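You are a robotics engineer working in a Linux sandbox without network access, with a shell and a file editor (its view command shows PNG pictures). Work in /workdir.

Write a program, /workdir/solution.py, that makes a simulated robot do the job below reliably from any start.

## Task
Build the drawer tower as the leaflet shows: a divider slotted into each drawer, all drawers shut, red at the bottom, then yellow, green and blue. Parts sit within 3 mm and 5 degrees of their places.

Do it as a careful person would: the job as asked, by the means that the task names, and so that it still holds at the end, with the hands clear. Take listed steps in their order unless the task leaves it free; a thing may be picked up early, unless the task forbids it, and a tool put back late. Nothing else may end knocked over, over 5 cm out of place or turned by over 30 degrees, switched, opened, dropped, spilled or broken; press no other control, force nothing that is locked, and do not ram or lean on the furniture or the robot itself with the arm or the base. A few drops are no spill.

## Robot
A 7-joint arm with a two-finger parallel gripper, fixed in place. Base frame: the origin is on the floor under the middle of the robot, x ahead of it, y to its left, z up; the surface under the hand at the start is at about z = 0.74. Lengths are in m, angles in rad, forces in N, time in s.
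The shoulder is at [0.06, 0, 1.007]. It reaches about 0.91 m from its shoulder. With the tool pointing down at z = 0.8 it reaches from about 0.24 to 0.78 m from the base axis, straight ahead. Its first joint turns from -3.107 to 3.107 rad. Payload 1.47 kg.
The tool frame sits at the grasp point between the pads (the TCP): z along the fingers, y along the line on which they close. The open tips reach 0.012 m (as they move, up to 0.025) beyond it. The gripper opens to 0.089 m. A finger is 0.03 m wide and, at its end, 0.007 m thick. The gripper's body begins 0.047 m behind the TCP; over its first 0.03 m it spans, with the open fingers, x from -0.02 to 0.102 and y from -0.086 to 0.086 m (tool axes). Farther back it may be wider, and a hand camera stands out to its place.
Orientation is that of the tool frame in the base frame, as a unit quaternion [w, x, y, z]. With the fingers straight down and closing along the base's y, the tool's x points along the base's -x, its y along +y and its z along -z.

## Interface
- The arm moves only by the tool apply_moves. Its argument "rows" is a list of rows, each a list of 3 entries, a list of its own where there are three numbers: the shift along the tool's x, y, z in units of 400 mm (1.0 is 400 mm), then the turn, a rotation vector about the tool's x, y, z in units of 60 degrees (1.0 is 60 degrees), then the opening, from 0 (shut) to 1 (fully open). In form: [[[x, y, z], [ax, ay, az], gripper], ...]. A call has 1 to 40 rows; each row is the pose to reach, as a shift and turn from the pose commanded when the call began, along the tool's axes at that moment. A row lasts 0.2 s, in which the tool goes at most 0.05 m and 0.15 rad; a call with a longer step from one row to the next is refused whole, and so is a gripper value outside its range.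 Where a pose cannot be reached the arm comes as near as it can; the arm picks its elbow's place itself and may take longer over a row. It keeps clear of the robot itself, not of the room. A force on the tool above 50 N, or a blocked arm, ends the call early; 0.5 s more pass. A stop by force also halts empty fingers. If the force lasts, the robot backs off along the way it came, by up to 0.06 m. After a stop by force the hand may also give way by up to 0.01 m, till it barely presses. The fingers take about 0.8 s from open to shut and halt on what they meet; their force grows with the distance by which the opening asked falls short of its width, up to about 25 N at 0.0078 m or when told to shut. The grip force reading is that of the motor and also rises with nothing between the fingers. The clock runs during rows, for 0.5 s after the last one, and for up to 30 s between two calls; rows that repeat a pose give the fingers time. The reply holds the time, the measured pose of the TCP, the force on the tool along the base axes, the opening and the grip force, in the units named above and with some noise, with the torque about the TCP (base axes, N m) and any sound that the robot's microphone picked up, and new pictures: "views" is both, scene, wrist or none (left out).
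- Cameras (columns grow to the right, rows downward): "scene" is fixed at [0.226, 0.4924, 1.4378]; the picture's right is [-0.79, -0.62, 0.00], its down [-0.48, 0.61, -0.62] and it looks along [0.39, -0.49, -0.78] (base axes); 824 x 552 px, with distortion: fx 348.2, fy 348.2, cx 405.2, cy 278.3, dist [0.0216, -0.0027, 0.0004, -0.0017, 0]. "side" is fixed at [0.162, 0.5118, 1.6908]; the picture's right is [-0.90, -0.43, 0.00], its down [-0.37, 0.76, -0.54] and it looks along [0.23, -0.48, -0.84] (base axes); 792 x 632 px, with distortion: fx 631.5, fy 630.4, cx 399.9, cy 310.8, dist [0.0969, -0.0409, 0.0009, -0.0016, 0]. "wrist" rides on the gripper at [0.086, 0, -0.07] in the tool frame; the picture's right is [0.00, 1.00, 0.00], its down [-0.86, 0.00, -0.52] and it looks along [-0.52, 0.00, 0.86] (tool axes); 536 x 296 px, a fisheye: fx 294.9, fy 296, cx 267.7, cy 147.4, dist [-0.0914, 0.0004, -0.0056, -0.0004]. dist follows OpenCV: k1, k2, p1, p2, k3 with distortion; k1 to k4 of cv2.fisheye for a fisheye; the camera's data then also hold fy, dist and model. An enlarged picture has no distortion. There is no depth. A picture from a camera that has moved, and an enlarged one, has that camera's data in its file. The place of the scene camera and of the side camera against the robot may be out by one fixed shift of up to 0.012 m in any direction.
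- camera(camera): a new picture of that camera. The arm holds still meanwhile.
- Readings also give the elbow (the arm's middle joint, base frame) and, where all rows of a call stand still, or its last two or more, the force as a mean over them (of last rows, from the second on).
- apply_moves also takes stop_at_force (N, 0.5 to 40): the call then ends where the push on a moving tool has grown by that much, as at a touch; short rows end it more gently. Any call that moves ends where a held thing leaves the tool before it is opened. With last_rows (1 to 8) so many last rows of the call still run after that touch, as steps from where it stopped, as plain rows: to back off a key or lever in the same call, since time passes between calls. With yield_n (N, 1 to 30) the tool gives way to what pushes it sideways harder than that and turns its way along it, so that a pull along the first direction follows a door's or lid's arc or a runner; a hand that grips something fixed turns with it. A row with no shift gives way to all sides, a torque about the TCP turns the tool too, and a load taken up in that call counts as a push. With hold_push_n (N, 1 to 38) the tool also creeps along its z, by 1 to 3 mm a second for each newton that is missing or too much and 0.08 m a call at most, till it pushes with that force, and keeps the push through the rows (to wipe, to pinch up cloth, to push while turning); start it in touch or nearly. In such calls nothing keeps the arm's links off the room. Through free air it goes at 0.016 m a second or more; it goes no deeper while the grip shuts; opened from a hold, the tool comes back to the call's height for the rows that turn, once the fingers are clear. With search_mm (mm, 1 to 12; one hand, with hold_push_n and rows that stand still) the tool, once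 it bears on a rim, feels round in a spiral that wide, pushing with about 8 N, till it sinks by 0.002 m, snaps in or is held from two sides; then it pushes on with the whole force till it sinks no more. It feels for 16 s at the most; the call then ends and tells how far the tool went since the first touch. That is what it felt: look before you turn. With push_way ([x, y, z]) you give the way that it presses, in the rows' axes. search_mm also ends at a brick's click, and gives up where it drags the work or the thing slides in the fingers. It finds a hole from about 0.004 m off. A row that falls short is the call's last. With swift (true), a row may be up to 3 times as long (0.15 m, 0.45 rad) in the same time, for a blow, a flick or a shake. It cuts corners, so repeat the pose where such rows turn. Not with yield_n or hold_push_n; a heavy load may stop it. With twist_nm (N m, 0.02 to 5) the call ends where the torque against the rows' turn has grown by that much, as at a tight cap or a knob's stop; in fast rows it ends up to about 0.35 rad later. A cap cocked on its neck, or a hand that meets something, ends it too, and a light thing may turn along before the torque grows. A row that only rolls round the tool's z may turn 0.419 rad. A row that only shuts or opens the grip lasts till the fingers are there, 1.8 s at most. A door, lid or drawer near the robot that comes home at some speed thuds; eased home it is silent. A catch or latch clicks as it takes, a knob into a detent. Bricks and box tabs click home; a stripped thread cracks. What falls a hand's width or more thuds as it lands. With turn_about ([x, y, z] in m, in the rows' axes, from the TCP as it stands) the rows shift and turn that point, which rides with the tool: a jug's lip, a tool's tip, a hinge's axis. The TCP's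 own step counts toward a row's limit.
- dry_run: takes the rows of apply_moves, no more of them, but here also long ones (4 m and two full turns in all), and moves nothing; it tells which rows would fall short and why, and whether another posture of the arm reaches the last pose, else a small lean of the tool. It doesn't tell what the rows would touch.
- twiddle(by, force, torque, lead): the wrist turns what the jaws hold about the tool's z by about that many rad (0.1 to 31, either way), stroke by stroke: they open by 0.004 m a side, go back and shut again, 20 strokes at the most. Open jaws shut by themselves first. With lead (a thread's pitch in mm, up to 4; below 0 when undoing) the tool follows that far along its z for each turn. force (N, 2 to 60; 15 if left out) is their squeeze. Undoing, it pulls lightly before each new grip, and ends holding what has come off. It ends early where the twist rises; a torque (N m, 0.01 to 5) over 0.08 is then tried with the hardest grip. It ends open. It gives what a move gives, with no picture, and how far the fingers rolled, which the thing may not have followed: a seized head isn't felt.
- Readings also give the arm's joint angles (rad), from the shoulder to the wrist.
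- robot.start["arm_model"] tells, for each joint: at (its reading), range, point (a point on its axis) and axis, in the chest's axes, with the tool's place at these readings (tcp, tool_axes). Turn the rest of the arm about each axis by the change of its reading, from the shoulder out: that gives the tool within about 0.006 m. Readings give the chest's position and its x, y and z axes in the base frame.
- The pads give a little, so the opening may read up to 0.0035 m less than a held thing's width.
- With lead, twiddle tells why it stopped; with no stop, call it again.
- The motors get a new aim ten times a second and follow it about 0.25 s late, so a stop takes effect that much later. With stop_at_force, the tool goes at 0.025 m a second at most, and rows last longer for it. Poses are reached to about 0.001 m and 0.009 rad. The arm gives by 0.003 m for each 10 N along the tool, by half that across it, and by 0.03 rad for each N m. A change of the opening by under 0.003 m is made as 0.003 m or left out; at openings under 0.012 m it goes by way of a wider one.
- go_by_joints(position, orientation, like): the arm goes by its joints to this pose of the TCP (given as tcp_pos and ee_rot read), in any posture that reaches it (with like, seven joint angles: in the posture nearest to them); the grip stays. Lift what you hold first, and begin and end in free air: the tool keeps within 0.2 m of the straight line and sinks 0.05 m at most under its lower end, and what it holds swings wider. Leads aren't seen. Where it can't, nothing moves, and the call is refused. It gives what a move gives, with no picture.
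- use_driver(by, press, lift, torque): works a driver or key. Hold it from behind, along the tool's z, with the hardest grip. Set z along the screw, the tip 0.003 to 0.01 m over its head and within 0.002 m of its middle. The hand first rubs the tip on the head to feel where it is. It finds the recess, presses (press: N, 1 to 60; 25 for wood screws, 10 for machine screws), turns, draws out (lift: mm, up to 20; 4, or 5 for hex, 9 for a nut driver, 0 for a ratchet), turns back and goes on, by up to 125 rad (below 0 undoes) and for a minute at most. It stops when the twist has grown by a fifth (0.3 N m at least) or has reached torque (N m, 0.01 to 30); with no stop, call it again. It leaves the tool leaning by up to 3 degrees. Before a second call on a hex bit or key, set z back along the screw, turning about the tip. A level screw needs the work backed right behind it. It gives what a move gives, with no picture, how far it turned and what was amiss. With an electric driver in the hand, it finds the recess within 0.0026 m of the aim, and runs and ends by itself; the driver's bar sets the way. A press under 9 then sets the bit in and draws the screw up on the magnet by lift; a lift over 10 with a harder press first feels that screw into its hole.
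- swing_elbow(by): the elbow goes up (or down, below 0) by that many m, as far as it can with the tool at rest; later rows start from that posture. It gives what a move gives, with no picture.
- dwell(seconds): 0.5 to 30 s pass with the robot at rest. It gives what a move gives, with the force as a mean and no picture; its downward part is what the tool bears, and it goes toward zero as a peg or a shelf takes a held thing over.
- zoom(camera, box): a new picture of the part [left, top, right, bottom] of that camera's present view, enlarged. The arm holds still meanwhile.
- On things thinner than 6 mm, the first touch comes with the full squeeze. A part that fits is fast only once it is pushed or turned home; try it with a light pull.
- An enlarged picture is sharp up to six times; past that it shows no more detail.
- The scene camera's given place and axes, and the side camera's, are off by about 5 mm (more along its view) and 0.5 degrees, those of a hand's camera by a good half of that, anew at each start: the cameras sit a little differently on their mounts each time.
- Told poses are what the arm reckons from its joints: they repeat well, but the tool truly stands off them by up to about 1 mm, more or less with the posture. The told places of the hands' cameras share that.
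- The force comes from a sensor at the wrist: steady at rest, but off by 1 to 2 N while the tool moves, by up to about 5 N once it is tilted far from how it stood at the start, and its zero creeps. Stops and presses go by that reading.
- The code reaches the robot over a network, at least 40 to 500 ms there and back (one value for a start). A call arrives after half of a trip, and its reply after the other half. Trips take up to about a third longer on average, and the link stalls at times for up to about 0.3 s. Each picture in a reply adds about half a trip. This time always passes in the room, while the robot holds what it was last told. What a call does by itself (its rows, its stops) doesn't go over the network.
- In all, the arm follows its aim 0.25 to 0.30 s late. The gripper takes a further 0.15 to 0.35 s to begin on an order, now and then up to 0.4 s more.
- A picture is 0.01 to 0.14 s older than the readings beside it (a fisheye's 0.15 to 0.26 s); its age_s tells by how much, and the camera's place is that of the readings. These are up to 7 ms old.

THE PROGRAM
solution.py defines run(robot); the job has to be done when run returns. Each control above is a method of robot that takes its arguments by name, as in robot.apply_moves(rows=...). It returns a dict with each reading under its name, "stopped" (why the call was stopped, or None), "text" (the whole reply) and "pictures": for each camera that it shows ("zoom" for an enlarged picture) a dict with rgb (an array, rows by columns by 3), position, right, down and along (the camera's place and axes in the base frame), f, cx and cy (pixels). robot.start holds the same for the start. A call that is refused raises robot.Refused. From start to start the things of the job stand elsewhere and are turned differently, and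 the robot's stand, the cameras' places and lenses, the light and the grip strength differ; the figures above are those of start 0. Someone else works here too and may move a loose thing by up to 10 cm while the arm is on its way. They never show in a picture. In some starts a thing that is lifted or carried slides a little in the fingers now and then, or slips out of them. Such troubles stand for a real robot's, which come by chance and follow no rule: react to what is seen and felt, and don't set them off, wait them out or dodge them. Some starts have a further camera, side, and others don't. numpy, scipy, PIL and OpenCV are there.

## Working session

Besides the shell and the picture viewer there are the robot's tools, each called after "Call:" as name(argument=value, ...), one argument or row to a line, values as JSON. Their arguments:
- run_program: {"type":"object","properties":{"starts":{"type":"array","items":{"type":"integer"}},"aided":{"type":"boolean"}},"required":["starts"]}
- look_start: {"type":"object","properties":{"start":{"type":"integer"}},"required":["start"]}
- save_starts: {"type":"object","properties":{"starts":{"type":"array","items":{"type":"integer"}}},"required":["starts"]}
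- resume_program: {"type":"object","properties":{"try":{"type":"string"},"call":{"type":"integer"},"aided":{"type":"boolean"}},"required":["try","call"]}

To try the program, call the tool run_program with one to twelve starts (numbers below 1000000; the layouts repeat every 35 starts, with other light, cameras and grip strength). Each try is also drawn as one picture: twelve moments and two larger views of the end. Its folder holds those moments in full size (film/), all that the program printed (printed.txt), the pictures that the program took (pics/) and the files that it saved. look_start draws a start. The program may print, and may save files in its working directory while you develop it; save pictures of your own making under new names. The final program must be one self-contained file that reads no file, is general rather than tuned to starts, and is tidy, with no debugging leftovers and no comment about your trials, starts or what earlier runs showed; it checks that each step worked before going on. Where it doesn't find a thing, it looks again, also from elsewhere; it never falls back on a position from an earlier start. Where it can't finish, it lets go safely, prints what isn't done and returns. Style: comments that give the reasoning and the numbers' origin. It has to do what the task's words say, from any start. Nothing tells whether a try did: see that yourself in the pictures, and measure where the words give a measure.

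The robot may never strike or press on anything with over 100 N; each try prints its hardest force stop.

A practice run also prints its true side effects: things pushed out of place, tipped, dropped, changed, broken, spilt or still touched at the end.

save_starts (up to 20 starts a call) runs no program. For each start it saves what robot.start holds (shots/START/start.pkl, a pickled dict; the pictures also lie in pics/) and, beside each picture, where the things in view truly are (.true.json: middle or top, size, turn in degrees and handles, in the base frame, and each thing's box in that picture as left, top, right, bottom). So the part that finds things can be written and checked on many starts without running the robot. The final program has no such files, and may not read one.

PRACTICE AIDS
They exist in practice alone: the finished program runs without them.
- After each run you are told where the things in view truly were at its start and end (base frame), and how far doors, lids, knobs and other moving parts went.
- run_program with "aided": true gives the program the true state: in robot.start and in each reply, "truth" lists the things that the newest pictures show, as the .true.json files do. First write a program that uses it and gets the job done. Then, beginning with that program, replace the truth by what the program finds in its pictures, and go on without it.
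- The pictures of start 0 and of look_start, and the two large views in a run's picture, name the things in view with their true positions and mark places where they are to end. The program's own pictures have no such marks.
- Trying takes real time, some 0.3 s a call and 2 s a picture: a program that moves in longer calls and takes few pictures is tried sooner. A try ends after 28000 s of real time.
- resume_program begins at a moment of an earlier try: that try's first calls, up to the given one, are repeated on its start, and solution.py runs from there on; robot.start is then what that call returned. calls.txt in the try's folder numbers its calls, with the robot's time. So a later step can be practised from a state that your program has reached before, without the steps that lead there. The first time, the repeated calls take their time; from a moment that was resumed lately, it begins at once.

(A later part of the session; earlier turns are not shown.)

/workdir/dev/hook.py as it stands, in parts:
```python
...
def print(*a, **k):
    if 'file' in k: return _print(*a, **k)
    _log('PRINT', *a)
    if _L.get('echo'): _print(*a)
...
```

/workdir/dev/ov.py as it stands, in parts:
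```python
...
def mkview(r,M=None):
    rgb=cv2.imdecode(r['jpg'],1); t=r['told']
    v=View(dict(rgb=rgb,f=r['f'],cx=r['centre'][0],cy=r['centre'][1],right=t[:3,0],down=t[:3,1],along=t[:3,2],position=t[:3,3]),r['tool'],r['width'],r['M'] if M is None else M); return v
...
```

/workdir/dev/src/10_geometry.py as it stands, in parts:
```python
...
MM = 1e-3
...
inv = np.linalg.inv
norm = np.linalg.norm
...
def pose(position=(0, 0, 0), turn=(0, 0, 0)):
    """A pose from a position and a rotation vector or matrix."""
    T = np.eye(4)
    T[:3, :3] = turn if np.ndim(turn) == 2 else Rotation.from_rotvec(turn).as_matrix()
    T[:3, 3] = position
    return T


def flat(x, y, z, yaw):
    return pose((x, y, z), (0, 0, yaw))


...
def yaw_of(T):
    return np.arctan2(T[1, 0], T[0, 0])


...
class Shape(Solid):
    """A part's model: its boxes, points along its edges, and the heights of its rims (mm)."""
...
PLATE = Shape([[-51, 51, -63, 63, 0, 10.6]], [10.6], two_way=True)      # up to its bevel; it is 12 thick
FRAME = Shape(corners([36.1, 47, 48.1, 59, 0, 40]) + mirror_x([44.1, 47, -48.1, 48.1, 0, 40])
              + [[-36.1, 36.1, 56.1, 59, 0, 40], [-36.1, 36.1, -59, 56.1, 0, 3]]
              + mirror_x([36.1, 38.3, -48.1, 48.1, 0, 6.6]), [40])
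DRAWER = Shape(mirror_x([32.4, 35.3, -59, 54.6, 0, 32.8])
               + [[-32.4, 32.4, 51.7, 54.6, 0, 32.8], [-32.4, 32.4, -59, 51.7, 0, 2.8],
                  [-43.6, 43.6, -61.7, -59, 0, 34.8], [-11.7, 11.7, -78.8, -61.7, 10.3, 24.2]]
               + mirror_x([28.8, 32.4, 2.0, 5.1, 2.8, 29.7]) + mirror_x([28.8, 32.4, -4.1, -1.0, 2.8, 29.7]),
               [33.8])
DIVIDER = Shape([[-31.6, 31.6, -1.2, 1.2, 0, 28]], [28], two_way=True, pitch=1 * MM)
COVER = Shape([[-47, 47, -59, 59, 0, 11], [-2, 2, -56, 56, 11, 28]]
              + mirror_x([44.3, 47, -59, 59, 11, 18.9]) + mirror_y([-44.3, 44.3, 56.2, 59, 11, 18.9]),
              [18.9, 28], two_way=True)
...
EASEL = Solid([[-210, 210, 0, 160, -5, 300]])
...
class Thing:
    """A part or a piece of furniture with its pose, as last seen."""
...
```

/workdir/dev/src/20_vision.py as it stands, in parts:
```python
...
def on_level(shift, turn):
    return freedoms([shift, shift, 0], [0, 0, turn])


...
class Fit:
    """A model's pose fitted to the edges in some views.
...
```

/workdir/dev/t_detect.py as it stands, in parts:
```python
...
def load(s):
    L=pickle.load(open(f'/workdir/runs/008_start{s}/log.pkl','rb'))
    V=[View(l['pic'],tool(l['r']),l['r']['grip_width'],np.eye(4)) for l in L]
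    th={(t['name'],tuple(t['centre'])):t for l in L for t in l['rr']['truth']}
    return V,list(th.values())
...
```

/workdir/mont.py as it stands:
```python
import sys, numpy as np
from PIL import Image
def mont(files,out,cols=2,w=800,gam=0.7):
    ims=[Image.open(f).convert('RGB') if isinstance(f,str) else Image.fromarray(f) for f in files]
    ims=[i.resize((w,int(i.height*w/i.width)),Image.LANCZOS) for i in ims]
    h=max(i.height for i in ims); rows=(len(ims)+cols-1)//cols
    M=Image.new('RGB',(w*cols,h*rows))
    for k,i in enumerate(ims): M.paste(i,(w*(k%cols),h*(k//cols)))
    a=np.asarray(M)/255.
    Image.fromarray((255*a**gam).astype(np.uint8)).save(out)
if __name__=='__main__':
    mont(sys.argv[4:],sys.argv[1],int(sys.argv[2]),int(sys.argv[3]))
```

```bash
cd /workdir; cat sm.sh; cat dev/slides.py; cat dev/ov.py; cat dev/lib.py; ls dev runs | head -100; cat runs/012_start9/log.txt | tail -70
```

```text
#!/bin/bash
# summary of runs: ./sm.sh 010
for d in /workdir/runs/$1_start*; do echo "== $(basename $d) $(grep END $d/log.txt) parks $(grep -c '> park' $d/log.txt) feels $(grep -c 'feel/build_in\|feel/lower' $d/log.txt)"; grep -E "Trouble|Error|Refused|not done|left the|thud" $d/log.txt | cut -c1-${2:-200}; done
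import sys,glob,re,numpy as np
for d in sorted(sum([glob.glob(f'/workdir/runs/{a}') for a in sys.argv[1:]],[])):
    L=open(d+'/log.txt').read().split('\n'); ctx=''; best={}
    for i,l in enumerate(L):
        if l.startswith('> '): ctx=l[:34]
        if l.startswith('> pick'): part=l.split("(")[0][7:]
        if ' t=' in l: mv=l[:34]
        if 'left the tool' in l: print(d[-11:],'OUT',part,ctx,l[:90])
        m=re.search(r'fit v\[(\d+)\] measure_load (\w+) m=(\S+).*d \[(.*)\]',l)
        if m and m[2]!='divider':
            v=np.array(m[4].split(),float); k=m[1]
            if k in best:
                if float(m[3])<best[k][0]+.03: v=best[k][1]
                if np.abs(v[:3]).max()>2.2 or np.abs(v[3:]).max()>20: print(d[-11:],'slide',part,ctx,mv,k,v)
            best[k]=(float(m[3]),v)
from lib import *
from mont import mont
def mkview(r,M=None):
    rgb=cv2.imdecode(r['jpg'],1); t=r['told']
    v=View(dict(rgb=rgb,f=r['f'],cx=r['centre'][0],cy=r['centre'][1],right=t[:3,0],down=t[:3,1],along=t[:3,2],position=t[:3,3]),r['tool'],r['width'],r['M'] if M is None else M); return v
def draw(r,up=2,raw=False):
    v=mkview(r); im=(255*(v.rgb/255.)**.6).astype(np.uint8); im=cv2.resize(im,None,fx=up,fy=up,interpolation=cv2.INTER_CUBIC)
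    last={}
    for f in r['fits']:
        if f[0] not in last or f[4]>last[f[0]][4]: last[f[0]]=f
    ths=[Thing(n,Shape(b,[0],pitch=1.5*MM),T) for n,b,T0,T,m in last.values()]
    for t,c in zip([] if raw else ths,[(255,0,255),(0,255,255),(255,255,0)]):
        P=apply(t.T,t.shape.points); s=v.shows(P,ths)
        for u in (v.project(P[s])+.5)*up-.5: cv2.circle(im,tuple(np.rint(u*8).astype(int)),6,c,-1,cv2.LINE_AA,3)
    cv2.putText(im,f"{r['id']} {r['by']}",(5,25),0,.9,(255,255,255),2)
    return im
if __name__=='__main__':
    V=pickle.load(open(glob.glob(f'/workdir/runs/{sys.argv[1]}')[0]+'/views.pkl','rb')); ids=sys.argv[2:]
    mont([draw(V[int(i.rstrip('r'))],raw=i.endswith('r')) for i in ids],'/workdir/m1.png',2 if len(ids)<=4 else 3,900 if len(ids)<=4 else 600,1)
import sys,pickle,time,glob,json
sys.path.insert(0,'/workdir'); sys.path.insert(0,'/workdir/dev')
exec(compile(''.join(open(f).read() for f in sorted(glob.glob('/workdir/dev/src/*.py'))),'/workdir/solution.py','exec'))
np.set_printoptions(suppress=True,linewidth=170,precision=2)
dev:
M1.pkl
M12.pkl
M13.pkl
M16.pkl
M17.pkl
M19.pkl
M2.pkl
M4.pkl
M5.pkl
M8.pkl
a.py
base.py
dims.pkl
dims.py
dims2.py
e1.py
e2.py
e3.py
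e4.py
e5.py
hook.py
lib.py
ov.py
slides.py
src
t_detect.py
t_find.py
t_kin.py
t_leaf.py
t_leaf2.py
t_p2.py
t_plan.py
v1.py

runs:
002_start0
003_start0
004_start0
005_start0
006_start0
007_start2
008_start1
008_start12
008_start13
008_start16
008_start17
008_start19
008_start2
008_start4
008_start5
008_start8
009_start0
010_start1
010_start3
010_start5
010_start6
010_start7
010_start9
011_start1
011_start3
011_start5
012_start10
012_start2
012_start6
012_start7
012_start8
012_start9
  t=178 feel/lower n=2 z=0.8128 err [ 0.7 -1.4  5.2 -0.5 -6.1 -5.7] F [1.6, -3.0, 4.4] w 0.0032 j3 -0.18 j6 1.12 j7 2.60  
    fit v[37] measure_load frame m=0.41 seen=0.58 f=339 d [ 0.5  0.2  2.3  1.  -0.  -2.5]
    fit v[37] measure_load frame m=0.48 seen=0.58 f=339 d [ 0.6  0.1  5.3 -3.8 -0.  -1.2]
  t=179 go/line n=2 z=0.8183 err [-0.9  0.9 -0.2 -0.2  1.8 -0.4] F [0.2, -0.1, -1.4] w 0.0029 j3 -0.18 j6 1.13 j7 2.60  
    fit v[38] measure_load frame m=0.50 seen=0.58 f=314 d [ 0.4 -0.4 -1.  -0.4 -0.   4.4]
    fit v[38] measure_load frame m=0.56 seen=0.58 f=314 d [ 0.4 -0.1 -3.9  5.8 -0.   1.6]
  t=180 go/line n=2 z=0.8191 err [-0.4  0.9 -0.2  1.4 -3.8  2.4] F [0.2, -0.3, -1.3] w 0.0029 j3 -0.18 j6 1.13 j7 2.60  
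  t=182 feel/lower n=4 z=0.8168 err [-0.2  0.7 10.5  1.1 -1.8  2.4] F [0.5, 0.0, 0.0] w 0.0029 j3 -0.18 j6 1.13 j7 2.60 stopped in row 3: the force on the tool changed by as much as was asked; the commanded pos 
    fit v[39] measure_load frame m=0.58 seen=0.59 f=332 d [ 0.4  0.2 -0.7 -0.5  0.   1.4]
    fit v[39] measure_load frame m=0.58 seen=0.59 f=332 d [ 0.4  0.2 -0.7 -0.5  0.   1.5]
  t=183 go/line n=2 z=0.8228 err [ 0.1 -0.  -0.2  1.3 -3.3  2.2] F [0.3, -0.3, -1.0] w 0.0029 j3 -0.18 j6 1.13 j7 2.60  
    fit v[40] measure_load frame m=0.59 seen=0.58 f=336 d [ 0.8 -0.6 -0.4 -1.   0.   1.3]
    fit v[40] measure_load frame m=0.58 seen=0.58 f=336 d [ 0.8 -0.6 -0.4 -1.   0.   1.3]
  t=184 go/line n=2 z=0.8202 err [-0.1  0.4 -0.2  1.  -2.3  2.1] F [0.1, -0.4, -1.2] w 0.0029 j3 -0.18 j6 1.13 j7 2.60  
  t=186 feel/lower n=4 z=0.8161 err [ 0.6 -0.7  8.7  1.3 -4.3  2.1] F [0.9, -0.3, -0.3] w 0.0029 j3 -0.18 j6 1.12 j7 2.60 stopped in row 4: the force on the tool changed by as much as was asked; the commanded pos 
    fit v[41] measure_load frame m=0.57 seen=0.58 f=336 d [ 0.4  0.4  0.9 -1.   0.   0.5]
    fit v[41] measure_load frame m=0.57 seen=0.58 f=336 d [ 0.4  0.4  0.9 -1.   0.   0.4]
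PRINT Trouble: the frame does not go into its place
> recover cpu 39
  t=188 grip/recover n=2 z=0.8159 err [-0.9  0.2 -0.2  1.3 -4.3  2.1] F [0.2, -0.3, -0.4] w 0.0301 j3 -0.18 j6 1.12 j7 2.60  
  t=189 go/line n=4 z=0.8664 err [-0.4  0.2  0.3  1.3 -4.3  2.1] F [0.0, -0.3, -0.4] w 0.0301 j3 -0.19 j6 1.23 j7 2.61  
> survey cpu 39
  t=191 grip/survey n=2 z=0.8663 err [-0.3  0.3  0.1  1.3 -4.3  2.1] F [0.2, -0.2, -0.4] w 0.0883 j3 -0.19 j6 1.23 j7 2.61  
  t=201 go/travel n=42 z=1.1397 err [-0.3  1.  -0.3 -3.3 -1.8 -0.2] F [0.6, 0.2, -0.5] w 0.0883 j3 0.06 j6 0.83 j7 -0.02  
  t=204 go/travel n=11 z=1.1400 err [ 0.2  0.3  0.  -0.  -1.5 -1.2] F [0.7, 0.3, -0.6] w 0.0883 j3 0.21 j6 0.84 j7 -0.07  
  t=207 go/travel n=10 z=1.1999 err [-0.5  0.4 -0.1  2.5 -0.6 -3.4] F [0.8, 0.3, -0.6] w 0.0883 j3 0.20 j6 0.54 j7 -0.21  
  t=210 go/travel n=10 z=1.1402 err [-0.6 -0.3  0.2  0.5 -4.8 -1.9] F [0.6, 0.1, -0.5] w 0.0883 j3 0.35 j6 0.84 j7 -0.12  
  t=213 go/travel n=10 z=1.2002 err [ 0.1 -0.2  0.2 -0.1  1.5  2.5] F [0.8, 0.5, -0.7] w 0.0883 j3 0.29 j6 0.57 j7 -0.33  
  t=216 go/travel n=10 z=1.1402 err [ 0.1 -0.1  0.2  0.7  3.2 -4.7] F [0.3, 0.2, -0.6] w 0.0883 j3 0.51 j6 0.86 j7 -0.18  
  t=219 go/travel n=11 z=1.1397 err [-0.   0.  -0.3 -4.  -1.6 -6.6] F [0.5, -0.1, -0.5] w 0.0883 j3 0.67 j6 0.89 j7 -0.26  
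  t=222 go/travel n=11 z=1.0604 err [ 0.1 -0.2  0.4  2.2  2.4 -0.5] F [0.0, 0.0, -0.5] w 0.0883 j3 0.34 j6 1.22 j7 -0.94  
  t=226 go/travel n=16 z=1.0598 err [-0.3 -0.  -0.2 -3.7  3.3 -2.5] F [0.2, 0.1, -0.4] w 0.0883 j3 0.28 j6 1.12 j7 -0.17  
  t=230 go/travel n=16 z=1.0597 err [-0.3 -0.  -0.3 -1.8 -0.4  0.9] F [0.1, -0.2, -0.2] w 0.0883 j3 0.23 j6 1.14 j7 0.61  
  M [-2.7  2.9 -5.2  2.1 -1.5  3.8] [('leaflet', [986.0, -120.8], -89.3), ('frame', [543.1, 266.2], -24.8), ('yellow drawer', [505.6, -215.3], -84.6), ('frame', [635.1, 95.4], 176.7), ('frame', [718.0, 248.2], -165.8), ('cover', [738.3, -500.3], 78.7), ('blue drawer', [541.3, -337.2], -96.4), ('red drawer', [723.6, -356.7], -85.7), ('green drawer', [673.3, -219.4], -93.9), ('block', [523.7, -469.5], 74.8), ('frame', [711.3, -90.3], 105.9)]
PRINT Trouble: the foot plate is not to be seen
> recover cpu 48
  t=240 grip/recover n=2 z=1.0598 err [-0.2 -0.  -0.1 -1.8 -0.4  0.9] F [0.0, 0.0, -0.4] w 0.0296 j3 0.23 j6 1.14 j7 0.61  
  t=241 go/line n=4 z=1.1100 err [ 0.2  0.2  0.1 -1.8 -0.4  0.9] F [-0.1, -0.2, -0.7] w 0.0296 j3 0.24 j6 1.28 j7 0.59  
> survey cpu 48
  t=243 grip/survey n=2 z=1.1100 err [ 0.1  0.1  0.1 -1.8 -0.4  0.9] F [-0.2, -0.2, -0.5] w 0.0888 j3 0.24 j6 1.28 j7 0.59  
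  t=246 go/travel n=10 z=1.1395 err [-0.3 -0.1 -0.5 -0.6 -0.3  0.8] F [0.1, 0.0, -0.5] w 0.0888 j3 0.02 j6 0.83 j7 -0.01  
  t=249 go/travel n=11 z=1.1403 err [ 0.3  0.2  0.3  2.4  0.6 -0.4] F [0.5, 0.4, -0.4] w 0.0888 j3 0.18 j6 0.84 j7 -0.06  
  t=252 go/travel n=10 z=1.1997 err [ 0.4 -0.4 -0.3  2.3 -3.2 -3.5] F [0.7, 0.5, -0.5] w 0.0888 j3 0.18 j6 0.53 j7 -0.19  
  t=255 go/travel n=10 z=1.1402 err [ 0.1 -0.3  0.2 -3.3 -0.4 -3. ] F [0.4, 0.2, -0.3] w 0.0888 j3 0.37 j6 0.84 j7 -0.12  
  t=258 go/travel n=10 z=1.2002 err [ 0.3 -0.3  0.2  3.7 -1.8 -4.8] F [0.8, 0.3, -0.5] w 0.0888 j3 0.28 j6 0.56 j7 -0.30  
  t=260 go/travel n=10 z=1.1399 err [ 0.1 -0.  -0.1  1.4  1.3  1.4] F [0.3, 0.1, -0.4] w 0.0888 j3 0.50 j6 0.86 j7 -0.18  
  t=264 go/travel n=11 z=1.1401 err [ 0.1 -0.1  0.1 -0.5 -2.8 -1.5] F [0.6, -0.1, -0.5] w 0.0888 j3 0.66 j6 0.88 j7 -0.26  
  t=267 go/travel n=12 z=1.0601 err [ 0.1  0.1  0.1  0.6  1.2 -0.7] F [0.2, -0.2, -0.4] w 0.0888 j3 0.33 j6 1.22 j7 -0.93  
  t=271 go/travel n=16 z=1.0597 err [-0.5  0.6 -0.3 -2.5  1.3  3.7] F [0.4, 0.0, -0.4] w 0.0888 j3 0.26 j6 1.11 j7 -0.16  
  t=275 go/travel n=16 z=1.0603 err [-0.1 -0.   0.3  2.6 -1.6 -1.6] F [0.1, -0.1, -0.5] w 0.0888 j3 0.21 j6 1.15 j7 0.62  
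  M [-2.7  2.9 -5.2  2.1 -1.5  3.8] [('leaflet', [986.0, -120.8], -89.3), ('frame', [543.1, 266.2], -24.8), ('yellow drawer', [505.8, -215.4], -84.6), ('frame', [635.1, 95.3], 176.7), ('frame', [718.1, 248.1], -165.8), ('cover', [738.2, -500.4], 78.8), ('blue drawer', [541.4, -337.1], -96.4), ('red drawer', [723.6, -356.9], -85.8), ('green drawer', [673.5, -219.6], -94.0), ('block', [523.7, -469.6], 74.7), ('frame', [710.8, -86.7], -73.7), ('plate', [730.5, -617.2], 168.9)]
PRINT Trouble: no way to take the frame to the tower
> recover cpu 59
  t=287 grip/recover n=2 z=1.0604 err [-0.1 -0.1  0.3  2.6 -1.6 -1.6] F [0.0, 0.0, -0.5] w 0.0296 j3 0.21 j6 1.15 j7 0.62  
  t=289 go/line n=4 z=1.1095 err [-0.3  0.6 -0.6  2.6 -1.6 -1.6] F [0.0, -0.4, -0.7] w 0.0296 j3 0.23 j6 1.28 j7 0.60  
> survey cpu 59
  t=291 grip/survey n=2 z=1.1094 err [-0.2  0.4 -0.5  2.6 -1.6 -1.6] F [-0.1, -0.3, -0.5] w 0.0888 j3 0.23 j6 1.28 j7 0.60  
  t=293 go/travel n=10 z=1.1401 err [-0.3  0.1  0.1  1.5  1.   2.8] F [0.2, 0.3, -0.5] w 0.0888 j3 0.01 j6 0.84 j7 -0.01  
  t=296 go/travel n=11 z=1.1403 err [ 0.5 -0.3  0.3  4.2  0.2  0.2] F [0.3, 0.2, -0.3] w 0.0888 j3 0.17 j6 0.84 j7 -0.06  
  t=299 go/travel n=10 z=1.2000 err [ 0.4 -0.3  0.   3.5 -0.7 -0.7] F [0.6, 0.4, -0.5] w 0.0888 j3 0.17 j6 0.54 j7 -0.19  
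  t=302 go/travel n=10 z=1.1402 err [-0.2 -0.3  0.2 -1.4  1.5 -2.5] F [0.4, 0.2, -0.2] w 0.0888 j3 0.33 j6 0.85 j7 -0.11  
  t=305 go/travel n=10 z=1.1997 err [-0.3 -0.5 -0.3  0.1 -0.3  2.5] F [0.6, 0.5, -0.2] w 0.0888 j3 0.27 j6 0.56 j7 -0.30  
  t=308 go/travel n=10 z=1.1400 err [ 0.4  0.3  0.  -0.5 -1.6  3. ] F [0.2, 0.2, -0.1] w 0.0888 j3 0.47 j6 0.85 j7 -0.17  
  t=311 go/travel n=9 z=1.1402 err [ 0.2 -0.1  0.2 -0.7  4.  -2.9] F [0.3, -0.1, 0.1] w 0.0888 j3 0.64 j6 0.88 j7 -0.24  
  t=314 go/travel n=12 z=1.0601 err [-0.4  0.5  0.1  1.8 -0.4 -0.9] F [-0.1, -0.1, -0.5] w 0.0888 j3 0.32 j6 1.21 j7 -0.92  
  t=318 go/travel n=16 z=1.0598 err [-0.2 -0.4 -0.2 -4.5  3.3  3.5] F [0.0, 0.2, -0.3] w 0.0888 j3 0.26 j6 1.11 j7 -0.16  
  t=322 go/travel n=16 z=1.0599 err [-0.2  0.6 -0.1  2.8 -1.8 -3.2] F [0.1, 0.0, -0.1] w 0.0888 j3 0.21 j6 1.15 j7 0.63  
  M [-2.7  2.9 -5.2  2.1 -1.5  3.8] [('leaflet', [986.0, -120.8], -89.3), ('yellow drawer', [505.6, -215.3], -84.6), ('frame', [543.1, 266.2], -24.9), ('frame', [635.0, 95.5], 176.8), ('cover', [738.0, -500.2], 78.7), ('frame', [718.1, 248.1], -165.8), ('blue drawer', [541.3, -337.1], -96.4), ('red drawer', [723.4, -356.7], -85.8), ('green drawer', [673.3, -219.4], -93.9), ('block', [523.6, -469.4], 74.8), ('frame', [710.2, -86.6], 106.0), ('plate', [734.0, -614.5], 174.9)]
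  t=337 go/travel n=16 z=1.0599 err [ 0.1  0.3 -0.1 -2.   1.3 -0.2] F [0.2, 0.0, -0.2] w 0.0888 j3 0.26 j6 1.11 j7 -0.16  
END 0 clock 336.7 cpu 70
```

View /workdir/runs/012_start10/film.png

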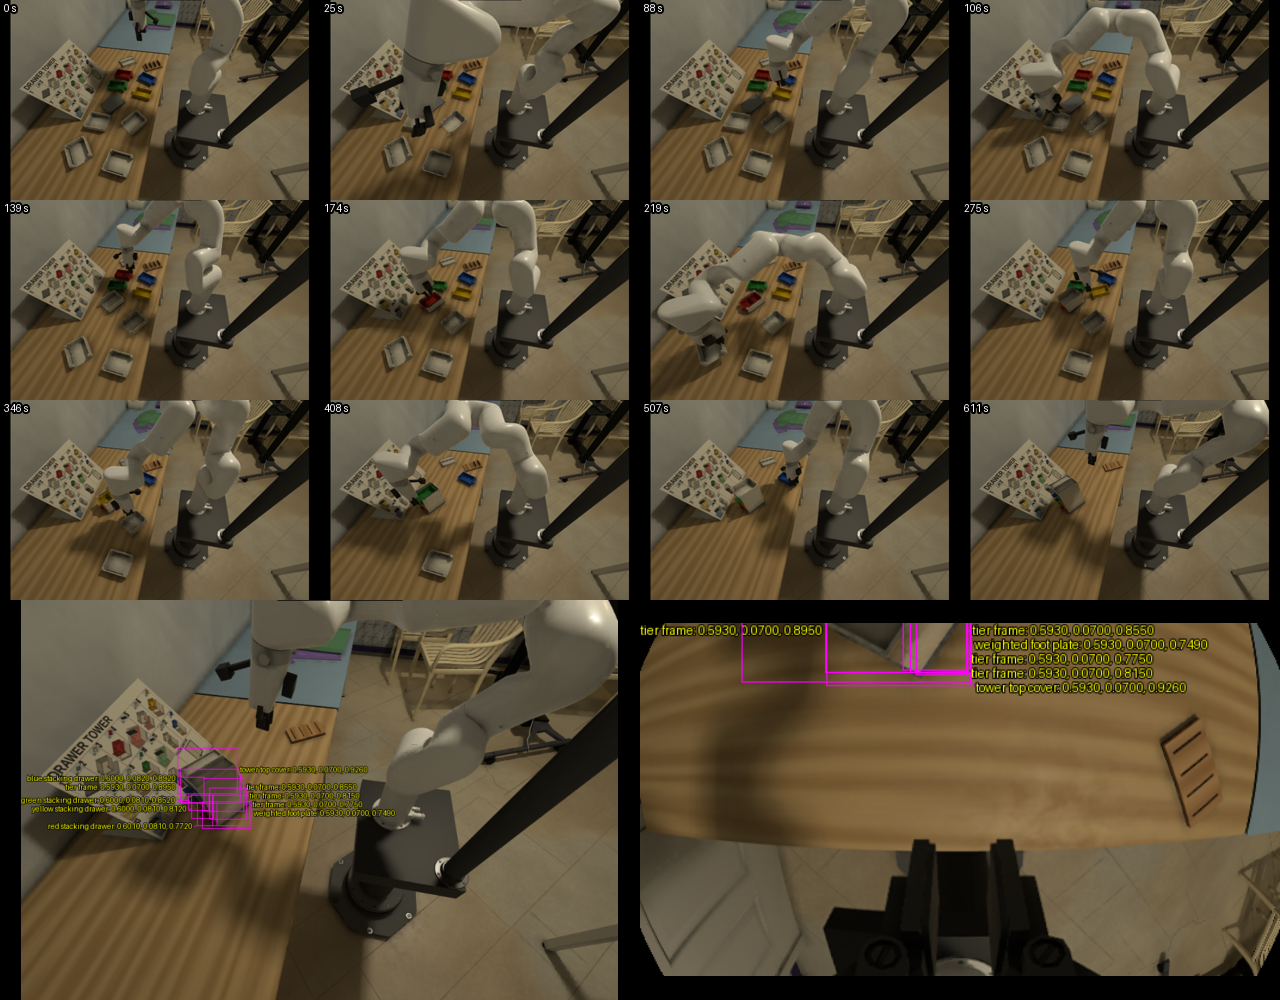

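```bash
cd /workdir; for r in 010 011 012; do ./sm.sh $r 150; done; python3 dev/slides.py '010*' '011*' '012*' | cut -c1-190
```

```text
== 010_start1 END 0 clock 243.5 cpu 44 parks 0 feels 13
PRINT Trouble: the frame does not go into its place
PRINT Trouble: the foot plate is not to be seen
PRINT Trouble: the foot plate is not to be seen
== 010_start3 END 0 clock 293.8 cpu 44 parks 0 feels 13
PRINT Trouble: the frame does not go into its place
PRINT Trouble: the foot plate is not to be seen
PRINT Trouble: the foot plate is not to be seen
== 010_start5 END 0 clock 27.0 cpu 4 parks 0 feels 0
    raise Trouble('the leaflet is not to be seen, so the arm cannot keep clear of it')
<run_path>.Trouble: the leaflet is not to be seen, so the arm cannot keep clear of it
== 010_start6 END 0 clock 28.5 cpu 4 parks 0 feels 0
    raise Trouble('the leaflet is not to be seen, so the arm cannot keep clear of it')
<run_path>.Trouble: the leaflet is not to be seen, so the arm cannot keep clear of it
== 010_start7 END 0 clock 32.6 cpu 4 parks 0 feels 0
    raise Trouble('the leaflet is not to be seen, so the arm cannot keep clear of it')
<run_path>.Trouble: the leaflet is not to be seen, so the arm cannot keep clear of it
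== 010_start9 END 0 clock 28.0 cpu 4 parks 0 feels 0
    raise Trouble('the leaflet is not to be seen, so the arm cannot keep clear of it')
<run_path>.Trouble: the leaflet is not to be seen, so the arm cannot keep clear of it
== 011_start1 END 14 clock 718.2 cpu 52 parks 0 feels 13
PRINT Trouble: the plate is not where it was
== 011_start3 END 14 clock 921.3 cpu 56 parks 2 feels 14
PRINT Trouble: the frame is not where it was
== 011_start5 END 7 clock 488.2 cpu 55 parks 0 feels 7
PRINT Trouble: the frame is not where it was
PRINT Trouble: the frame does not look as it should in the fingers
PRINT Trouble: the frame is not where it was
== 012_start10 END 14 clock 610.8 cpu 58 parks 1 feels 13
== 012_start2 END 14 clock 755.7 cpu 74 parks 4 feels 21
  t=648 go/travel n=22 z=0.8490 err [  15.2  -61.8   -2.2   -2.7    1.4 -644.5] F [0.1, 0.7, 0.2] w 0.0 j3 0.36 j6 0.46 j7 -0.87 stopped in row 10: th
PRINT Trouble: a move was stopped: stopped in row 10: the held thing left the tool; the commanded pose is now the measured one
== 012_start6 END 14 clock 810.2 cpu 83 parks 1 feels 21
  t=229 go/pick n=9 z=0.8511 err [ 0.4  0.1  0.6  0.2 -2.8  5.2] F [-0.6, -0.2, 0.3] w 0.0 j3 0.66 j6 1.18 j7 -1.20 stopped in row 9: the held thing l
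PRINT Trouble: a move was stopped: stopped in row 9: the held thing left the tool; the commanded pose is now the measured one
  t=567 go/travel n=39 z=0.9362 err [ 29.7 114.   -0.3   0.8  -5.  201.4] F [-0.4, 0.2, -0.4] w 0.0 j3 0.84 j6 1.22 j7 0.64 stopped in row 32: the hel
PRINT Trouble: a move was stopped: stopped in row 32: the held thing left the tool; the commanded pose is now the measured one
== 012_start7 END 12 clock 817.6 cpu 76 parks 0 feels 11
PRINT Trouble: the fingers did not close on the yellow drawer
  t=462 go/travel n=23 z=0.8904 err [-28.1 160.   -5.7   1.5  -1.1  15.6] F [0.0, 0.6, 0.0] w 0.0 j3 1.54 j6 1.04 j7 0.86 stopped in row 13: the held 
PRINT Trouble: a move was stopped: stopped in row 13: the held thing left the tool; the commanded pose is now the measured one
PRINT Trouble: the fingers did not close on the divider
== 012_start8 END 14 clock 750.3 cpu 62 parks 2 feels 15
== 012_start9 END 0 clock 336.7 cpu 70 parks 0 feels 13
PRINT Trouble: the frame does not go into its place
PRINT Trouble: the foot plate is not to be seen
PRINT Trouble: no way to take the frame to the tower
/012_start2 slide frame   > build_in frame  cpu 41   t=254 go/travel n=17 z=0.8564 er 46 [ -0.6  -0.6  -0.8 -22.7  -0.    1.6]
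/012_start2 slide frame   > build_in frame  cpu 46   t=381 go/line n=2 z=0.8869 err [ 71 [-0.8  0.3  2.3 -5.2  0.   0.1]
/012_start2 slide frame   > build_in frame  cpu 46   t=386 feel/lower n=2 z=0.8741 er 72 [-1.  -0.4 -2.3  6.   0.  -0.5]
/012_start2 slide frame   > pick frame  ('grip', array([-45.   t=498 go/pick n=8 z=0.8497 err [ 92 [ 0.6 -0.8  3.  -5.2 -0.  -1.6]
/012_start2 slide frame   > park  cpu 53   t=502 go/travel n=16 z=0.8472 er 93 [ -0.3  -2.1  -7.2 -46.7   0.   -3.2]
/012_start2 slide cover   > pick cover  ('grip', array([37.3   t=645 go/pick n=8 z=0.8491 err [ 117 [-0.7 -0.  -2.3 -0.  -3.4 -0.7]
/012_start2 OUT cover   > park  cpu 65   t=648 go/travel n=22 z=0.8490 err [  15.2  -61.8   -2.2   -2.7    1.4 -644.5] F [0.1, 0.
/012_start2 OUT cover   > park  cpu 65 PRINT Trouble: a move was stopped: stopped in row 10: the held thing left the tool; the co
/012_start6 OUT frame   > pick frame  ('grip', array([45.6   t=229 go/pick n=9 z=0.8511 err [ 0.4  0.1  0.6  0.2 -2.8  5.2] F [-0.6, -0.2, 0.3] w 0.0
/012_start6 OUT frame   > pick frame  ('grip', array([45.6 PRINT Trouble: a move was stopped: stopped in row 9: the held thing left the tool; the com
/012_start6 OUT frame   > build_in frame  cpu 61   t=567 go/travel n=39 z=0.9362 err [ 29.7 114.   -0.3   0.8  -5.  201.4] F [-0.4, 0.2, -0
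/012_start6 OUT frame   > build_in frame  cpu 61 PRINT Trouble: a move was stopped: stopped in row 32: the held thing left the tool; the co
/012_start7 slide yellow drawer   > build_in yellow drawer  cpu 49   t=368 go/travel n=27 z=0.8834 er 58 [ -0.1   0.3  -3.3 -41.6   0.    3.3]
/012_start7 OUT frame   > build_in frame  cpu 53   t=462 go/travel n=23 z=0.8904 err [-28.1 160.   -5.7   1.5  -1.1  15.6] F [0.0, 0.6, 0.0
/012_start7 OUT frame   > build_in frame  cpu 53 PRINT Trouble: a move was stopped: stopped in row 13: the held thing left the tool; the co
/012_start8 slide frame   > pick frame  ('grip', array([-2.    t=281 go/pick n=8 z=0.8510 err [ 41 [  0.5  -0.3  -8.1   0.  -11.8   3.6]
/012_start8 slide frame   > build_in frame  cpu 40   t=297 feel/lower n=4 z=0.8414 er 44 [-0.5  1.5  1.9 -0.  22.1  2.9]
/012_start8 slide yellow drawer   > build_in yellow drawer  cpu 42   t=327 go/travel n=14 z=0.8829 er 49 [ -0.3  -0.7  -3.9 -57.3   0.    1.9]
/012_start9 slide frame   > build_in frame  cpu 35   t=127 go/travel n=39 z=0.8180 er 17 [  1.1 -10.1  -8.3 100.   -0.2  -4.5]
/012_start9 slide frame   > build_in frame  cpu 35   t=129 go/line n=3 z=0.8146 err [ 18 [ 1.   1.1 -3.8 40.7 -0.1 -4.1]
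/012_start9 slide frame   > build_in frame  cpu 35   t=133 go/line n=2 z=0.8203 err [ 20 [ 0.5 -0.1 -2.9  0.4 -0.   0.9]
/012_start9 slide frame   > build_in frame  cpu 35   t=178 feel/lower n=2 z=0.8128 er 37 [ 0.6  0.1  5.3 -3.8 -0.  -1.2]
/012_start9 slide frame   > build_in frame  cpu 35   t=179 go/line n=2 z=0.8183 err [ 38 [ 0.4 -0.1 -3.9  5.8 -0.   1.6]
```

```bash
cd /workdir; grep -n "PRINT Trouble" -B7 runs/012_start7/log.txt | cut -c1-230 | tail -32; tail -5 runs/012_start7/calls.txt | cut -c1-300
```

```text
149-    fit v[44] pick drawer m=0.67 seen=0.48 f=650 d [0.6 0.1 0.  0.  0.  1.1]
150-    fit v[44] pick drawer m=0.47 seen=0.39 f=650 d [-0.6  0.6  0.   0.   0.   0.8]
151-  t=273 go/line n=3 z=0.8072 err [-0.3 -0.5  0.2  0.   0.   0.5] F [0.4, -0.1, 0.0] w 0.038 j3 1.72 j6 0.98 j7 -1.12  
152-  t=275 feel/pick n=9 z=0.7725 err [-0.1  0.2  0.3  0.   0.  -0.9] F [0.0, -0.2, -0.1] w 0.038 j3 1.55 j6 0.87 j7 -1.07  
153-  t=277 grip/pick n=2 z=0.7725 err [-0.1  0.2  0.3  0.   0.  -0.9] F [0.0, 0.0, -0.1] w 0.0028 j3 1.55 j6 0.87 j7 -1.07  
154-  t=279 grip/let_go n=2 z=0.7725 err [-0.1  0.2  0.3  0.   0.  -0.9] F [0.1, -0.2, 0.0] w 0.038 j3 1.55 j6 0.87 j7 -1.07  
155-  t=281 go/line n=6 z=0.8174 err [-0.4  0.2  0.2  0.   0.   0.5] F [-0.1, 0.0, 0.0] w 0.038 j3 1.77 j6 1.00 j7 -1.14  
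156:PRINT Trouble: the fingers did not close on the yellow drawer
--
247-  t=453 feel/pick n=10 z=0.7819 err [-0.3 -0.1 -0.6 -3.8  2.3 -0.7] F [0.1, 0.1, 0.1] w 0.018 j3 1.13 j6 0.69 j7 1.45  
248-  t=455 grip/pick n=2 z=0.7820 err [-0.3 -0.3 -0.5 -3.8  2.3 -0.7] F [0.1, 0.2, 0.0] w 0.0028 j3 1.13 j6 0.69 j7 1.45  
249-  t=458 go/pick n=9 z=0.8508 err [-0.4 -0.1  0.3 -2.   0.1 -0.7] F [0.2, 0.0, -0.6] w 0.0028 j3 1.51 j6 0.83 j7 1.31  
250-    fit v[72] measure_load frame m=0.59 seen=0.44 f=194 d [ 0.4 -0.4 -0.4  3.2 -0.  -0.8]
251-    fit v[72] measure_load frame m=0.59 seen=0.44 f=194 d [ 0.4 -0.4 -0.4  3.3 -0.  -0.9]
252-> build_in frame  cpu 53
253-  t=462 go/travel n=23 z=0.8904 err [-28.1 160.   -5.7   1.5  -1.1  15.6] F [0.0, 0.6, 0.0] w 0.0 j3 1.54 j6 1.04 j7 0.86 stopped in row 13: the held thing left the tool; the commanded pose is now the measured on 
254:PRINT Trouble: a move was stopped: stopped in row 13: the held thing left the tool; the commanded pose is now the measured one
--
438-    fit v[121] pick block m=0.67 seen=0.65 f=452 d [ 0.6 -0.4  0.   0.   0.  -2.4]
439-    fit v[121] pick block m=0.48 seen=0.65 f=452 d [-0.6  0.1  0.   0.   0.  -2.1]
440-  t=756 go/line n=3 z=0.8199 err [ 0.6  1.4  9.5 -2.8  0.1  0.7] F [0.2, -0.1, 0.2] w 0.0128 j3 1.94 j6 0.94 j7 -3.06  
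441-  t=758 feel/pick n=8 z=0.8132 err [ 0.9  2.2 30.8 -6.9  4.5 -5. ] F [0.1, 0.2, -0.3] w 0.0128 j3 1.96 j6 0.93 j7 -3.06  
442-  t=759 grip/pick n=2 z=0.8133 err [ 1.5  2.6 30.9 -7.   1.7 -2.2] F [0.1, -0.3, 0.1] w 0.0 j3 1.96 j6 0.93 j7 -3.06  
443-  t=761 grip/let_go n=2 z=0.8133 err [ 1.4  2.7 30.9 -7.   1.7 -2.2] F [0.2, -0.3, 0.1] w 0.0128 j3 1.96 j6 0.93 j7 -3.06  
444-  t=763 go/line n=6 z=0.8579 err [ 1.2  3.6 30.5 -7.   1.7 -2.2] F [0.1, -0.2, -0.2] w 0.0128 j3 1.84 j6 1.00 j7 -3.00  
445:PRINT Trouble: the fingers did not close on the divider
383 805.5 s apply_moves
384 805.8 s zoom
385 810.1 s apply_moves
386 810.5 s zoom
387 817.6 s apply_moves
```

```bash
cd /workdir; grep -h "^PRINT" runs/011_start[13]/log.txt runs/012_start{2,6,7,8,10}/log.txt | grep -v Trouble | awk '{k=$2; if($3=="drawer")k="drawer"; print k, $0}' | sort -s -k1,1 | cut -d' ' -f3- | sed 's/  */ /g' | paste - - | cut -c1-140 | head -50; cat dev/t_plan.py
```

```text
cover 0.66 [-0.8 -0.6 -0.4] [ 0. -4. 3.]	cover 0.73 [-0.3 -0.3 -0.3] [ 4. -3. 0.]
cover 0.73 [ 0.1 -0.2 -0.3] [ 1. 1. -0.]	cover 0.82 [-0.3 -0.3 -0.2] [-0. 1. 2.]
cover 0.74 [-0.2 -0.2 -0.2] [-3. -7. 0.]	cover 0.73 [-0.3 -0.3 0. ] [-0. -3. -0.]
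divider 0.83 [-0.3 -0.5 0.7] [2. 1. 3.]	divider 0.77 [-0.2 -0.2 0.5] [1. 1. 3.]
divider 0.75 [-0.2 -0.2 0.3] [ 1. -7. 4.]	divider 0.81 [-0.1 -0.1 0.4] [ 0. -0. 3.]
divider 0.84 [0.2 1.1 0.5] [5. 0. 2.]	divider 0.81 [ 0.2 -0.1 0.5] [-7. 6. -6.]
divider 0.82 [ 0.7 0.4 -0. ] [ 5. -1. -0.]	divider 0.86 [0.3 0.1 0.2] [-4. 1. -3.]
divider 0.76 [-0.7 0.4 1.2] [3. 5. 5.]	divider 0.73 [-0.5 0.7 0.7] [12. 3. -0.]
divider 0.75 [0.6 1.2 1. ] [-4. -4. -0.]	divider 0.8 [-0.3 0.3 0.3] [ 1. -1. -2.]
divider 0.85 [-0. -0.2 0.5] [ 5. 2. -0.]	divider 0.81 [ 0.4 -0.3 0.8] [ 1. -4. 5.]
divider 0.84 [ 0.5 -0.2 0.9] [ 0. -1. 4.]	divider 0.85 [ 0.5 -0.3 1.3] [-0. -1. -5.]
divider 0.86 [0.4 1.4 0.8] [-6. 3. 1.]	divider 0.79 [0. 0.8 0.5] [-5. 4. -3.]
divider 0.8 [0.2 0.9 0.4] [-5. 0. -0.]	divider 0.83 [-0.5 -0.1 0.8] [-13. -0. 1.]
divider 0.79 [-0.9 0.5 0.9] [1. 2. 1.]	divider 0.82 [-0.6 1. 0.1] [14. -1. -5.]
divider 0.84 [-0.7 2.1 -0. ] [23. -0. 4.]	divider 0.87 [-0.3 -0.1 0.5] [ 3. 1. -0.]
divider 0.84 [0.1 0.3 0.8] [ 0. -4. -0.]	divider 0.86 [ 0.1 -0.1 0.4] [-6. 5. -1.]
divider 0.88 [-0. 0.1 0.6] [-0. -2. -2.]	red drawer 0.68 [-0. -1.1 -0.4] [-1. -4. -1.]
yellow drawer 0.64 [ 0.4 -0.3 -0.3] [ 4. -3. 2.]	green drawer 0.66 [ 0.9 -0.4 -0.3] [ 4. -4. -2.]
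blue drawer 0.64 [-0.2 -0.7 -0.1] [ 3. -4. 2.]	red drawer 0.65 [ 0.2 -0.8 -0.1] [ 3. -0. -0.]
yellow drawer 0.7 [ 0.4 -0.6 -0. ] [ 0. 1. -1.]	green drawer 0.65 [-0.4 -1. -0.1] [2. 1. 1.]
blue drawer 0.63 [ 0.3 -0.9 0.2] [ 3. 0. -2.]	red drawer 0.6 [ 0.7 -1.8 -0.1] [-3. 3. 0.]
yellow drawer 0.67 [ 0.6 -1.2 -0.4] [-1. 2. 1.]	green drawer 0.64 [ 0. -1. -0.3] [-3. 1. -1.]
blue drawer 0.63 [ 0. -0.7 0. ] [-1. 0. -1.]	red drawer 0.75 [ 0. -1.1 -0.5] [-1. 0. -0.]
yellow drawer 0.74 [ 0.5 -0.8 -0.6] [1. 2. 1.]	green drawer 0.75 [-0.5 -0.3 -0.3] [-1. 1. 1.]
blue drawer 0.74 [ 0.4 -1.2 -0.3] [-1. 1. -0.]	red drawer 0.65 [ 0.4 -0.9 -0.3] [ 3. -1. -1.]
yellow drawer 0.7 [-0.3 -0.9 -0.2] [ 1. -1. 2.]	green drawer 0.67 [-0.2 -1.1 -0.5] [ 0. -2. 2.]
blue drawer 0.64 [-0.5 -1. -0.2] [ 3. -2. 2.]	red drawer 0.68 [ 0.6 -0.4 -0.4] [ 1. -0. -0.]
yellow drawer 0.73 [ 0.5 -0.4 -0.3] [ 0. 1. -2.]	green drawer 0.66 [ 1. -0.6 -0.4] [-0. 1. 0.]
blue drawer 0.66 [ 0.3 -1.4 -0.3] [-2. 2. -1.]	red drawer 0.76 [-0. -0.6 -0.2] [ 3. -0. 0.]
yellow drawer 0.76 [ 0. -0.4 -0.1] [ 2. 0. -0.]	green drawer 0.74 [-0.1 -0.1 -0.3] [-0. -0. -1.]
blue drawer 0.72 [ 0. -0.3 -0.1] [ 2. -1. -2.]	frame 0.68 [-0.8 -0.2 0.4] [ 0. 19. 0.]
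frame 0.66 [-1. 0. 0.8] [ 2. 16. -2.]	frame 0.61 [0.5 0.1 0.5] [ -1. -13. -4.]
frame 0.62 [0.3 0.2 0.6] [ -2. -14. 2.]	frame 0.69 [ 0.4 -0.2 0. ] [ 2. -9. 0.]
frame 0.65 [-0.2 -0.8 -0.3] [ 1. -1. 0.]	frame 0.68 [ 0.6 -0.3 -0.2] [ 5. -8. -0.]
frame 0.62 [-0.1 0.2 0.4] [ 3. -14. 3.]	frame 0.56 [0.7 0.5 0.3] [ 0. -8. -3.]
frame 0.52 [-0.2 -0.7 0.1] [-0. -4. -2.]	frame 0.54 [-0.3 0.3 -0.3] [ 0. -3. -2.]
frame 0.52 [-0.1 0.5 0.2] [-0. -7. -1.]	frame 0.66 [ 1. 0.2 -0.2] [-1. -2. -1.]
frame 0.64 [ 0. -0. 0.] [-0. -0. -0.]	frame 0.68 [ 0.2 -0.5 0.1] [-1. 3. 1.]
frame 0.67 [-0.3 0.1 -0.3] [-1. 3. -3.]	frame 0.64 [ 0.5 0.1 -0.4] [ 2. -7. 2.]
frame 0.56 [ 0.6 0.2 -0. ] [ 0. -8. 3.]	frame 0.58 [0.3 0.7 0.2] [ 1. -10. 1.]
frame 0.64 [ 0.2 -0.3 -0. ] [3. 6. 0.]	frame 0.63 [-0.2 0.4 -0.5] [ -2. -13. 4.]
frame 0.62 [ 0.8 -0.1 0.8] [ 8. -10. -4.]	frame 0.61 [-0.7 0.3 -0.1] [-1. 6. -1.]
frame 0.6 [ 0.6 -0.3 -0.1] [ 1. -4. -1.]	frame 0.72 [-0. 0.1 -0.8] [ 0. -7. -0.]
frame 0.67 [-0.1 -0. 0.1] [-0. -4. -3.]	frame 0.66 [-0.7 -0.4 0.3] [ 0. -4. 3.]
frame 0.64 [ 0.5 -0.7 0. ] [-1. -6. -1.]	
from lib import *
import os
SH={'weighted':('plate',PLATE),'tier':('frame',FRAME),'stacking':(None,DRAWER),'cover':('cover',COVER),'block':('block',block_with(BLOCK_SLOTS))}
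def layout(s):
    th={}
    for f in glob.glob(f'shots/{s}/pics/*.true.json'):
        for t in json.load(open(f))['things']: th[(t['name'],tuple(t['centre']))]=t
    if os.path.exists(f'runs/008_start{s}'):
        for l in pickle.load(open(f'runs/008_start{s}/log.pkl','rb')):
            for t in l['rr']['truth']:
                if ('leaf' in t['name'] or 'block' in t['name']) and not any(k[0]==t['name'] for k in th): th[(t['name'],0)]=t
    out=[]; leaf=None
    for t in th.values():
        T=flat(*t['centre'][:2],TABLE,np.radians(t['yaw']))
        if 'leaf' in t['name']: leaf=Thing('leaflet',EASEL,T@pose((0,-.0965,0))@LEAFLET_LEAN)
        for k,(n,sh) in SH.items():
            if k in t['name']:
                if sh is DRAWER: T=T@pose((0,.0117,0)); n=t['name'].split()[0]+' drawer'
                if not any(norm(o.T[:2,3]-T[:2,3])<.01 for o in out): out.append(Thing(n,sh,T))
    if leaf is None and os.path.exists(f'runs/008_start{s}'):
        import t_detect; leaf=find_leaflet(t_detect.load(s)[0][:6])
    return out,leaf
class FA:
    aim=STATIONS[6]; opening=.02
    def go(s,r): s.aim=r[-1]; s.rows=len(r)
class J(Job):
    def __init__(s,loose,leaf):
        s.arm=FA(); s.leaflet=leaf; s.tower=[]; s.loose=loose; s.slots=BLOCK_SLOTS; s.load=None; s.log=[]
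        s.ground=ground_under(loose)
    def pick(s,part,grip):
        s.arm.opening=grip.opening; s.travel(hover_over(part.T@grip.T,grip.opening)); s.arm.aim=raised(part.T@grip.T,CARRY); s.arm.opening=0
        s.load=Thing(part.name,part.shape,inv(grip.T)); s.grip=grip
        if part.shape is DIVIDER:
            y=(inv(s.block.T)@part.T)[1,3]; s.slots=tuple(k for k in s.slots if abs(k*MM-y)>MM); s.block.shape=block_with(s.slots)
        else: s.loose.remove(part)
        s.log.append(f"{part.name[:3]}{'' if grip.final else '*'}({polar(part.T@grip.T)[5]:.2f},{Posture(part.T@grip.T).stretch:.2f}){'!' if grip.cost-polar(part.T@grip.T)[5]**2>.55 else ''}")
    def park(s,place):
        s.travel(raised(place,CARRY)@inv(s.load.T)); s.loose.append(Thing(s.load.name,s.load.shape,place)); s.load=None; s.log.append('PARK')
    def build_in(s,goal,seat):
        s.travel(raised(seat,goal.rise)@inv(s.load.T)); s.log[-1]+='%.2f'%Posture(s.arm.aim).stretch; s.arm.aim=raised(seat@s.grip.T,.045); s.tower.append(Thing(goal.name,goal.shape,goal.home)); s.load=None
for n in map(int,sys.argv[1:]):
    loose,leaf=layout(n); t0=time.time()
    if leaf is None: leaf=Thing('leaflet',EASEL,flat(max(t.T[0,3] for t in loose if abs(t.T[1,3])<.3)+.12,0.1,TABLE,-np.pi/2)@LEAFLET_LEAN)
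    if not any(t.name=='block' for t in loose): b=[t for t in loose if 'blue' in t.name][0]; loose.append(Thing('block',block_with(BLOCK_SLOTS),flat(b.T[0,3]+.02,b.T[1,3]-.15,TABLE,-1.5)))
    j=J(loose,leaf); k=len(loose)
    try:
        j.choose_front()
        while j.to_do: g=j.goal(j.to_do[0]); j.build_in(g,j.fetch(g))
    except Trouble as e: j.log.append('FAIL '+str(e))
    print(n,k,f'{time.time()-t0:.0f}s front {np.degrees(wrap(yaw_of(j.tower[0].T)+np.pi/2)):.0f}',' '.join(j.log),flush=True)
```

```bash
cd /workdir/dev; cat > t_base.py <<'E'
from ov import *
import re
SHP={'frame':FRAME,'plate':PLATE,'cover':COVER,'divider':DIVIDER}
def things_of(r):
    out=[]
    for n,b,T in r['things']:
        sh=EASEL if n=='leaflet' else Shape(b,[0]) if n=='block' else SHP.get(n,DRAWER)
        out.append(Thing(n,sh,T))
    return out
if __name__=='__main__':
  for run in sys.argv[1:]:
    d=glob.glob(f'/workdir/runs/{run}')[0]; V=pickle.load(open(d+'/views.pkl','rb')); L=open(d+'/log.txt').read().split('\n'); out=[]
    for i,l in enumerate(L):
        if l.startswith('> build_in'):
            m=re.search(r'fit v\[(\d+)\] measure_load',L[i+2])
            if not m: continue
            r=V[int(m[1])]; v=mkview(r); th=things_of(r); name=r['load'][0]
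            best=max(r['fits'],key=lambda f:f[4]); held=Thing(name,SHP.get(name,DRAWER),best[3])
            p=[t for t in th if t.name=='plate'][0]
            tw=[t for t in th if t.name!='leaflet' and norm(t.T[:2,3]-p.T[:2,3])<.02]
            base=[t for t in tw if t.shape in ((DRAWER,) if name=='divider' else (FRAME,PLATE))][-1]
            bl=[t for t in th if t is not base]+[held]
            f=Fit(base.shape,base.T,[v],on_level(3*MM,.02),bl)
            g=[Fit(base.shape,pose(s)@base.T@flat(0,0,0,.2),[v],on_level(3*MM,.02),bl).match for s in ((.03,.02,0),(-.02,-.03,0))]
            D=inv(base.T)@f.T
            out.append(f"{name[:3]}/{base.name[:3]} m{f.match:.2f} s{f.seen:.2f} {D[0,3]*1e3:.1f},{D[1,3]*1e3:.1f},{yaw_of(D)*1e3:.0f} off{max(g):.2f}")
    print(run,' | '.join(out))
E
OMP_NUM_THREADS=1 python3 t_base.py 011_start1 011_start3 012_start2 012_start8 012_start9 012_start10
```

```text
011_start1 
011_start3 
012_start2 fra/pla m0.51 s0.32 0.0,1.9,-2 off0.10 | red/fra m0.00 s0.00 -0.0,0.0,-0 off0.08 | div/red m0.74 s0.10 -0.0,0.1,-0 off0.13 | fra/fra m0.72 s0.22 0.2,0.1,1 off0.09 | yel/fra m0.00 s0.00 0.0,-0.0,-0 off0.06 | div/yel m0.71 s0.12 0.4,-0.2,1 off0.11 | fra/fra m0.63 s0.19 -0.3,0.1,-2 off0.09 | gre/fra m0.00 s0.00 0.0,-0.0,0 off0.09 | div/gre m0.70 s0.19 0.3,0.2,0 off0.13 | fra/fra m0.55 s0.19 0.2,0.3,2 off0.08 | blu/fra m0.00 s0.00 0.0,0.0,-0 off0.10 | div/blu m0.70 s0.19 -0.2,0.1,-2 off0.15 | cov/fra m0.68 s0.11 -1.1,-2.5,-0 off0.06
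012_start8 fra/pla m0.51 s0.27 -0.1,-0.2,1 off0.13 | red/fra m0.00 s0.00 0.0,0.0,0 off0.09 | div/red m0.80 s0.10 -0.2,0.1,1 off0.08 | fra/fra m0.82 s0.23 -0.1,0.5,2 off0.15 | yel/fra m0.00 s0.00 0.0,0.0,-0 off0.03 | div/yel m0.80 s0.10 -0.2,0.1,1 off0.09 | fra/fra m0.56 s0.21 0.6,-0.0,1 off0.10 | gre/fra m0.00 s0.00 0.0,0.0,0 off0.06 | div/gre m0.75 s0.20 -0.2,0.2,1 off0.11 | fra/fra m0.61 s0.19 -1.7,0.3,8 off0.24 | blu/fra m0.00 s0.00 -0.0,0.0,-0 off0.05 | div/blu m0.81 s0.20 -0.0,0.3,1 off0.12 | cov/fra m0.68 s0.15 0.0,0.1,0 off0.06
012_start9 fra/pla m0.57 s0.11 1.6,1.5,17 off0.18
012_start10 fra/pla m0.66 s0.31 0.1,-1.5,-1 off0.14 | red/fra m0.00 s0.00 0.0,0.0,-0 off0.09 | div/red m0.81 s0.10 0.2,0.3,-1 off0.15 | fra/fra m0.65 s0.19 0.1,0.3,3 off0.31 | yel/fra m0.00 s0.00 0.0,0.0,0 off0.10 | div/yel m0.83 s0.10 -0.0,-0.2,-0 off0.14 | fra/fra m0.63 s0.21 -0.0,-0.1,2 off0.21 | gre/fra m0.00 s0.00 0.0,0.0,0 off0.08 | div/gre m0.83 s0.10 -0.1,0.2,1 off0.14 | fra/fra m0.56 s0.19 -0.9,0.1,-9 off0.20 | blu/fra m0.00 s0.00 0.0,0.0,0 off0.00 | div/blu m0.84 s0.10 -0.2,-0.0,1 off0.13 | cov/fra m0.47 s0.03 1.0,1.2,-4 off0.06
```

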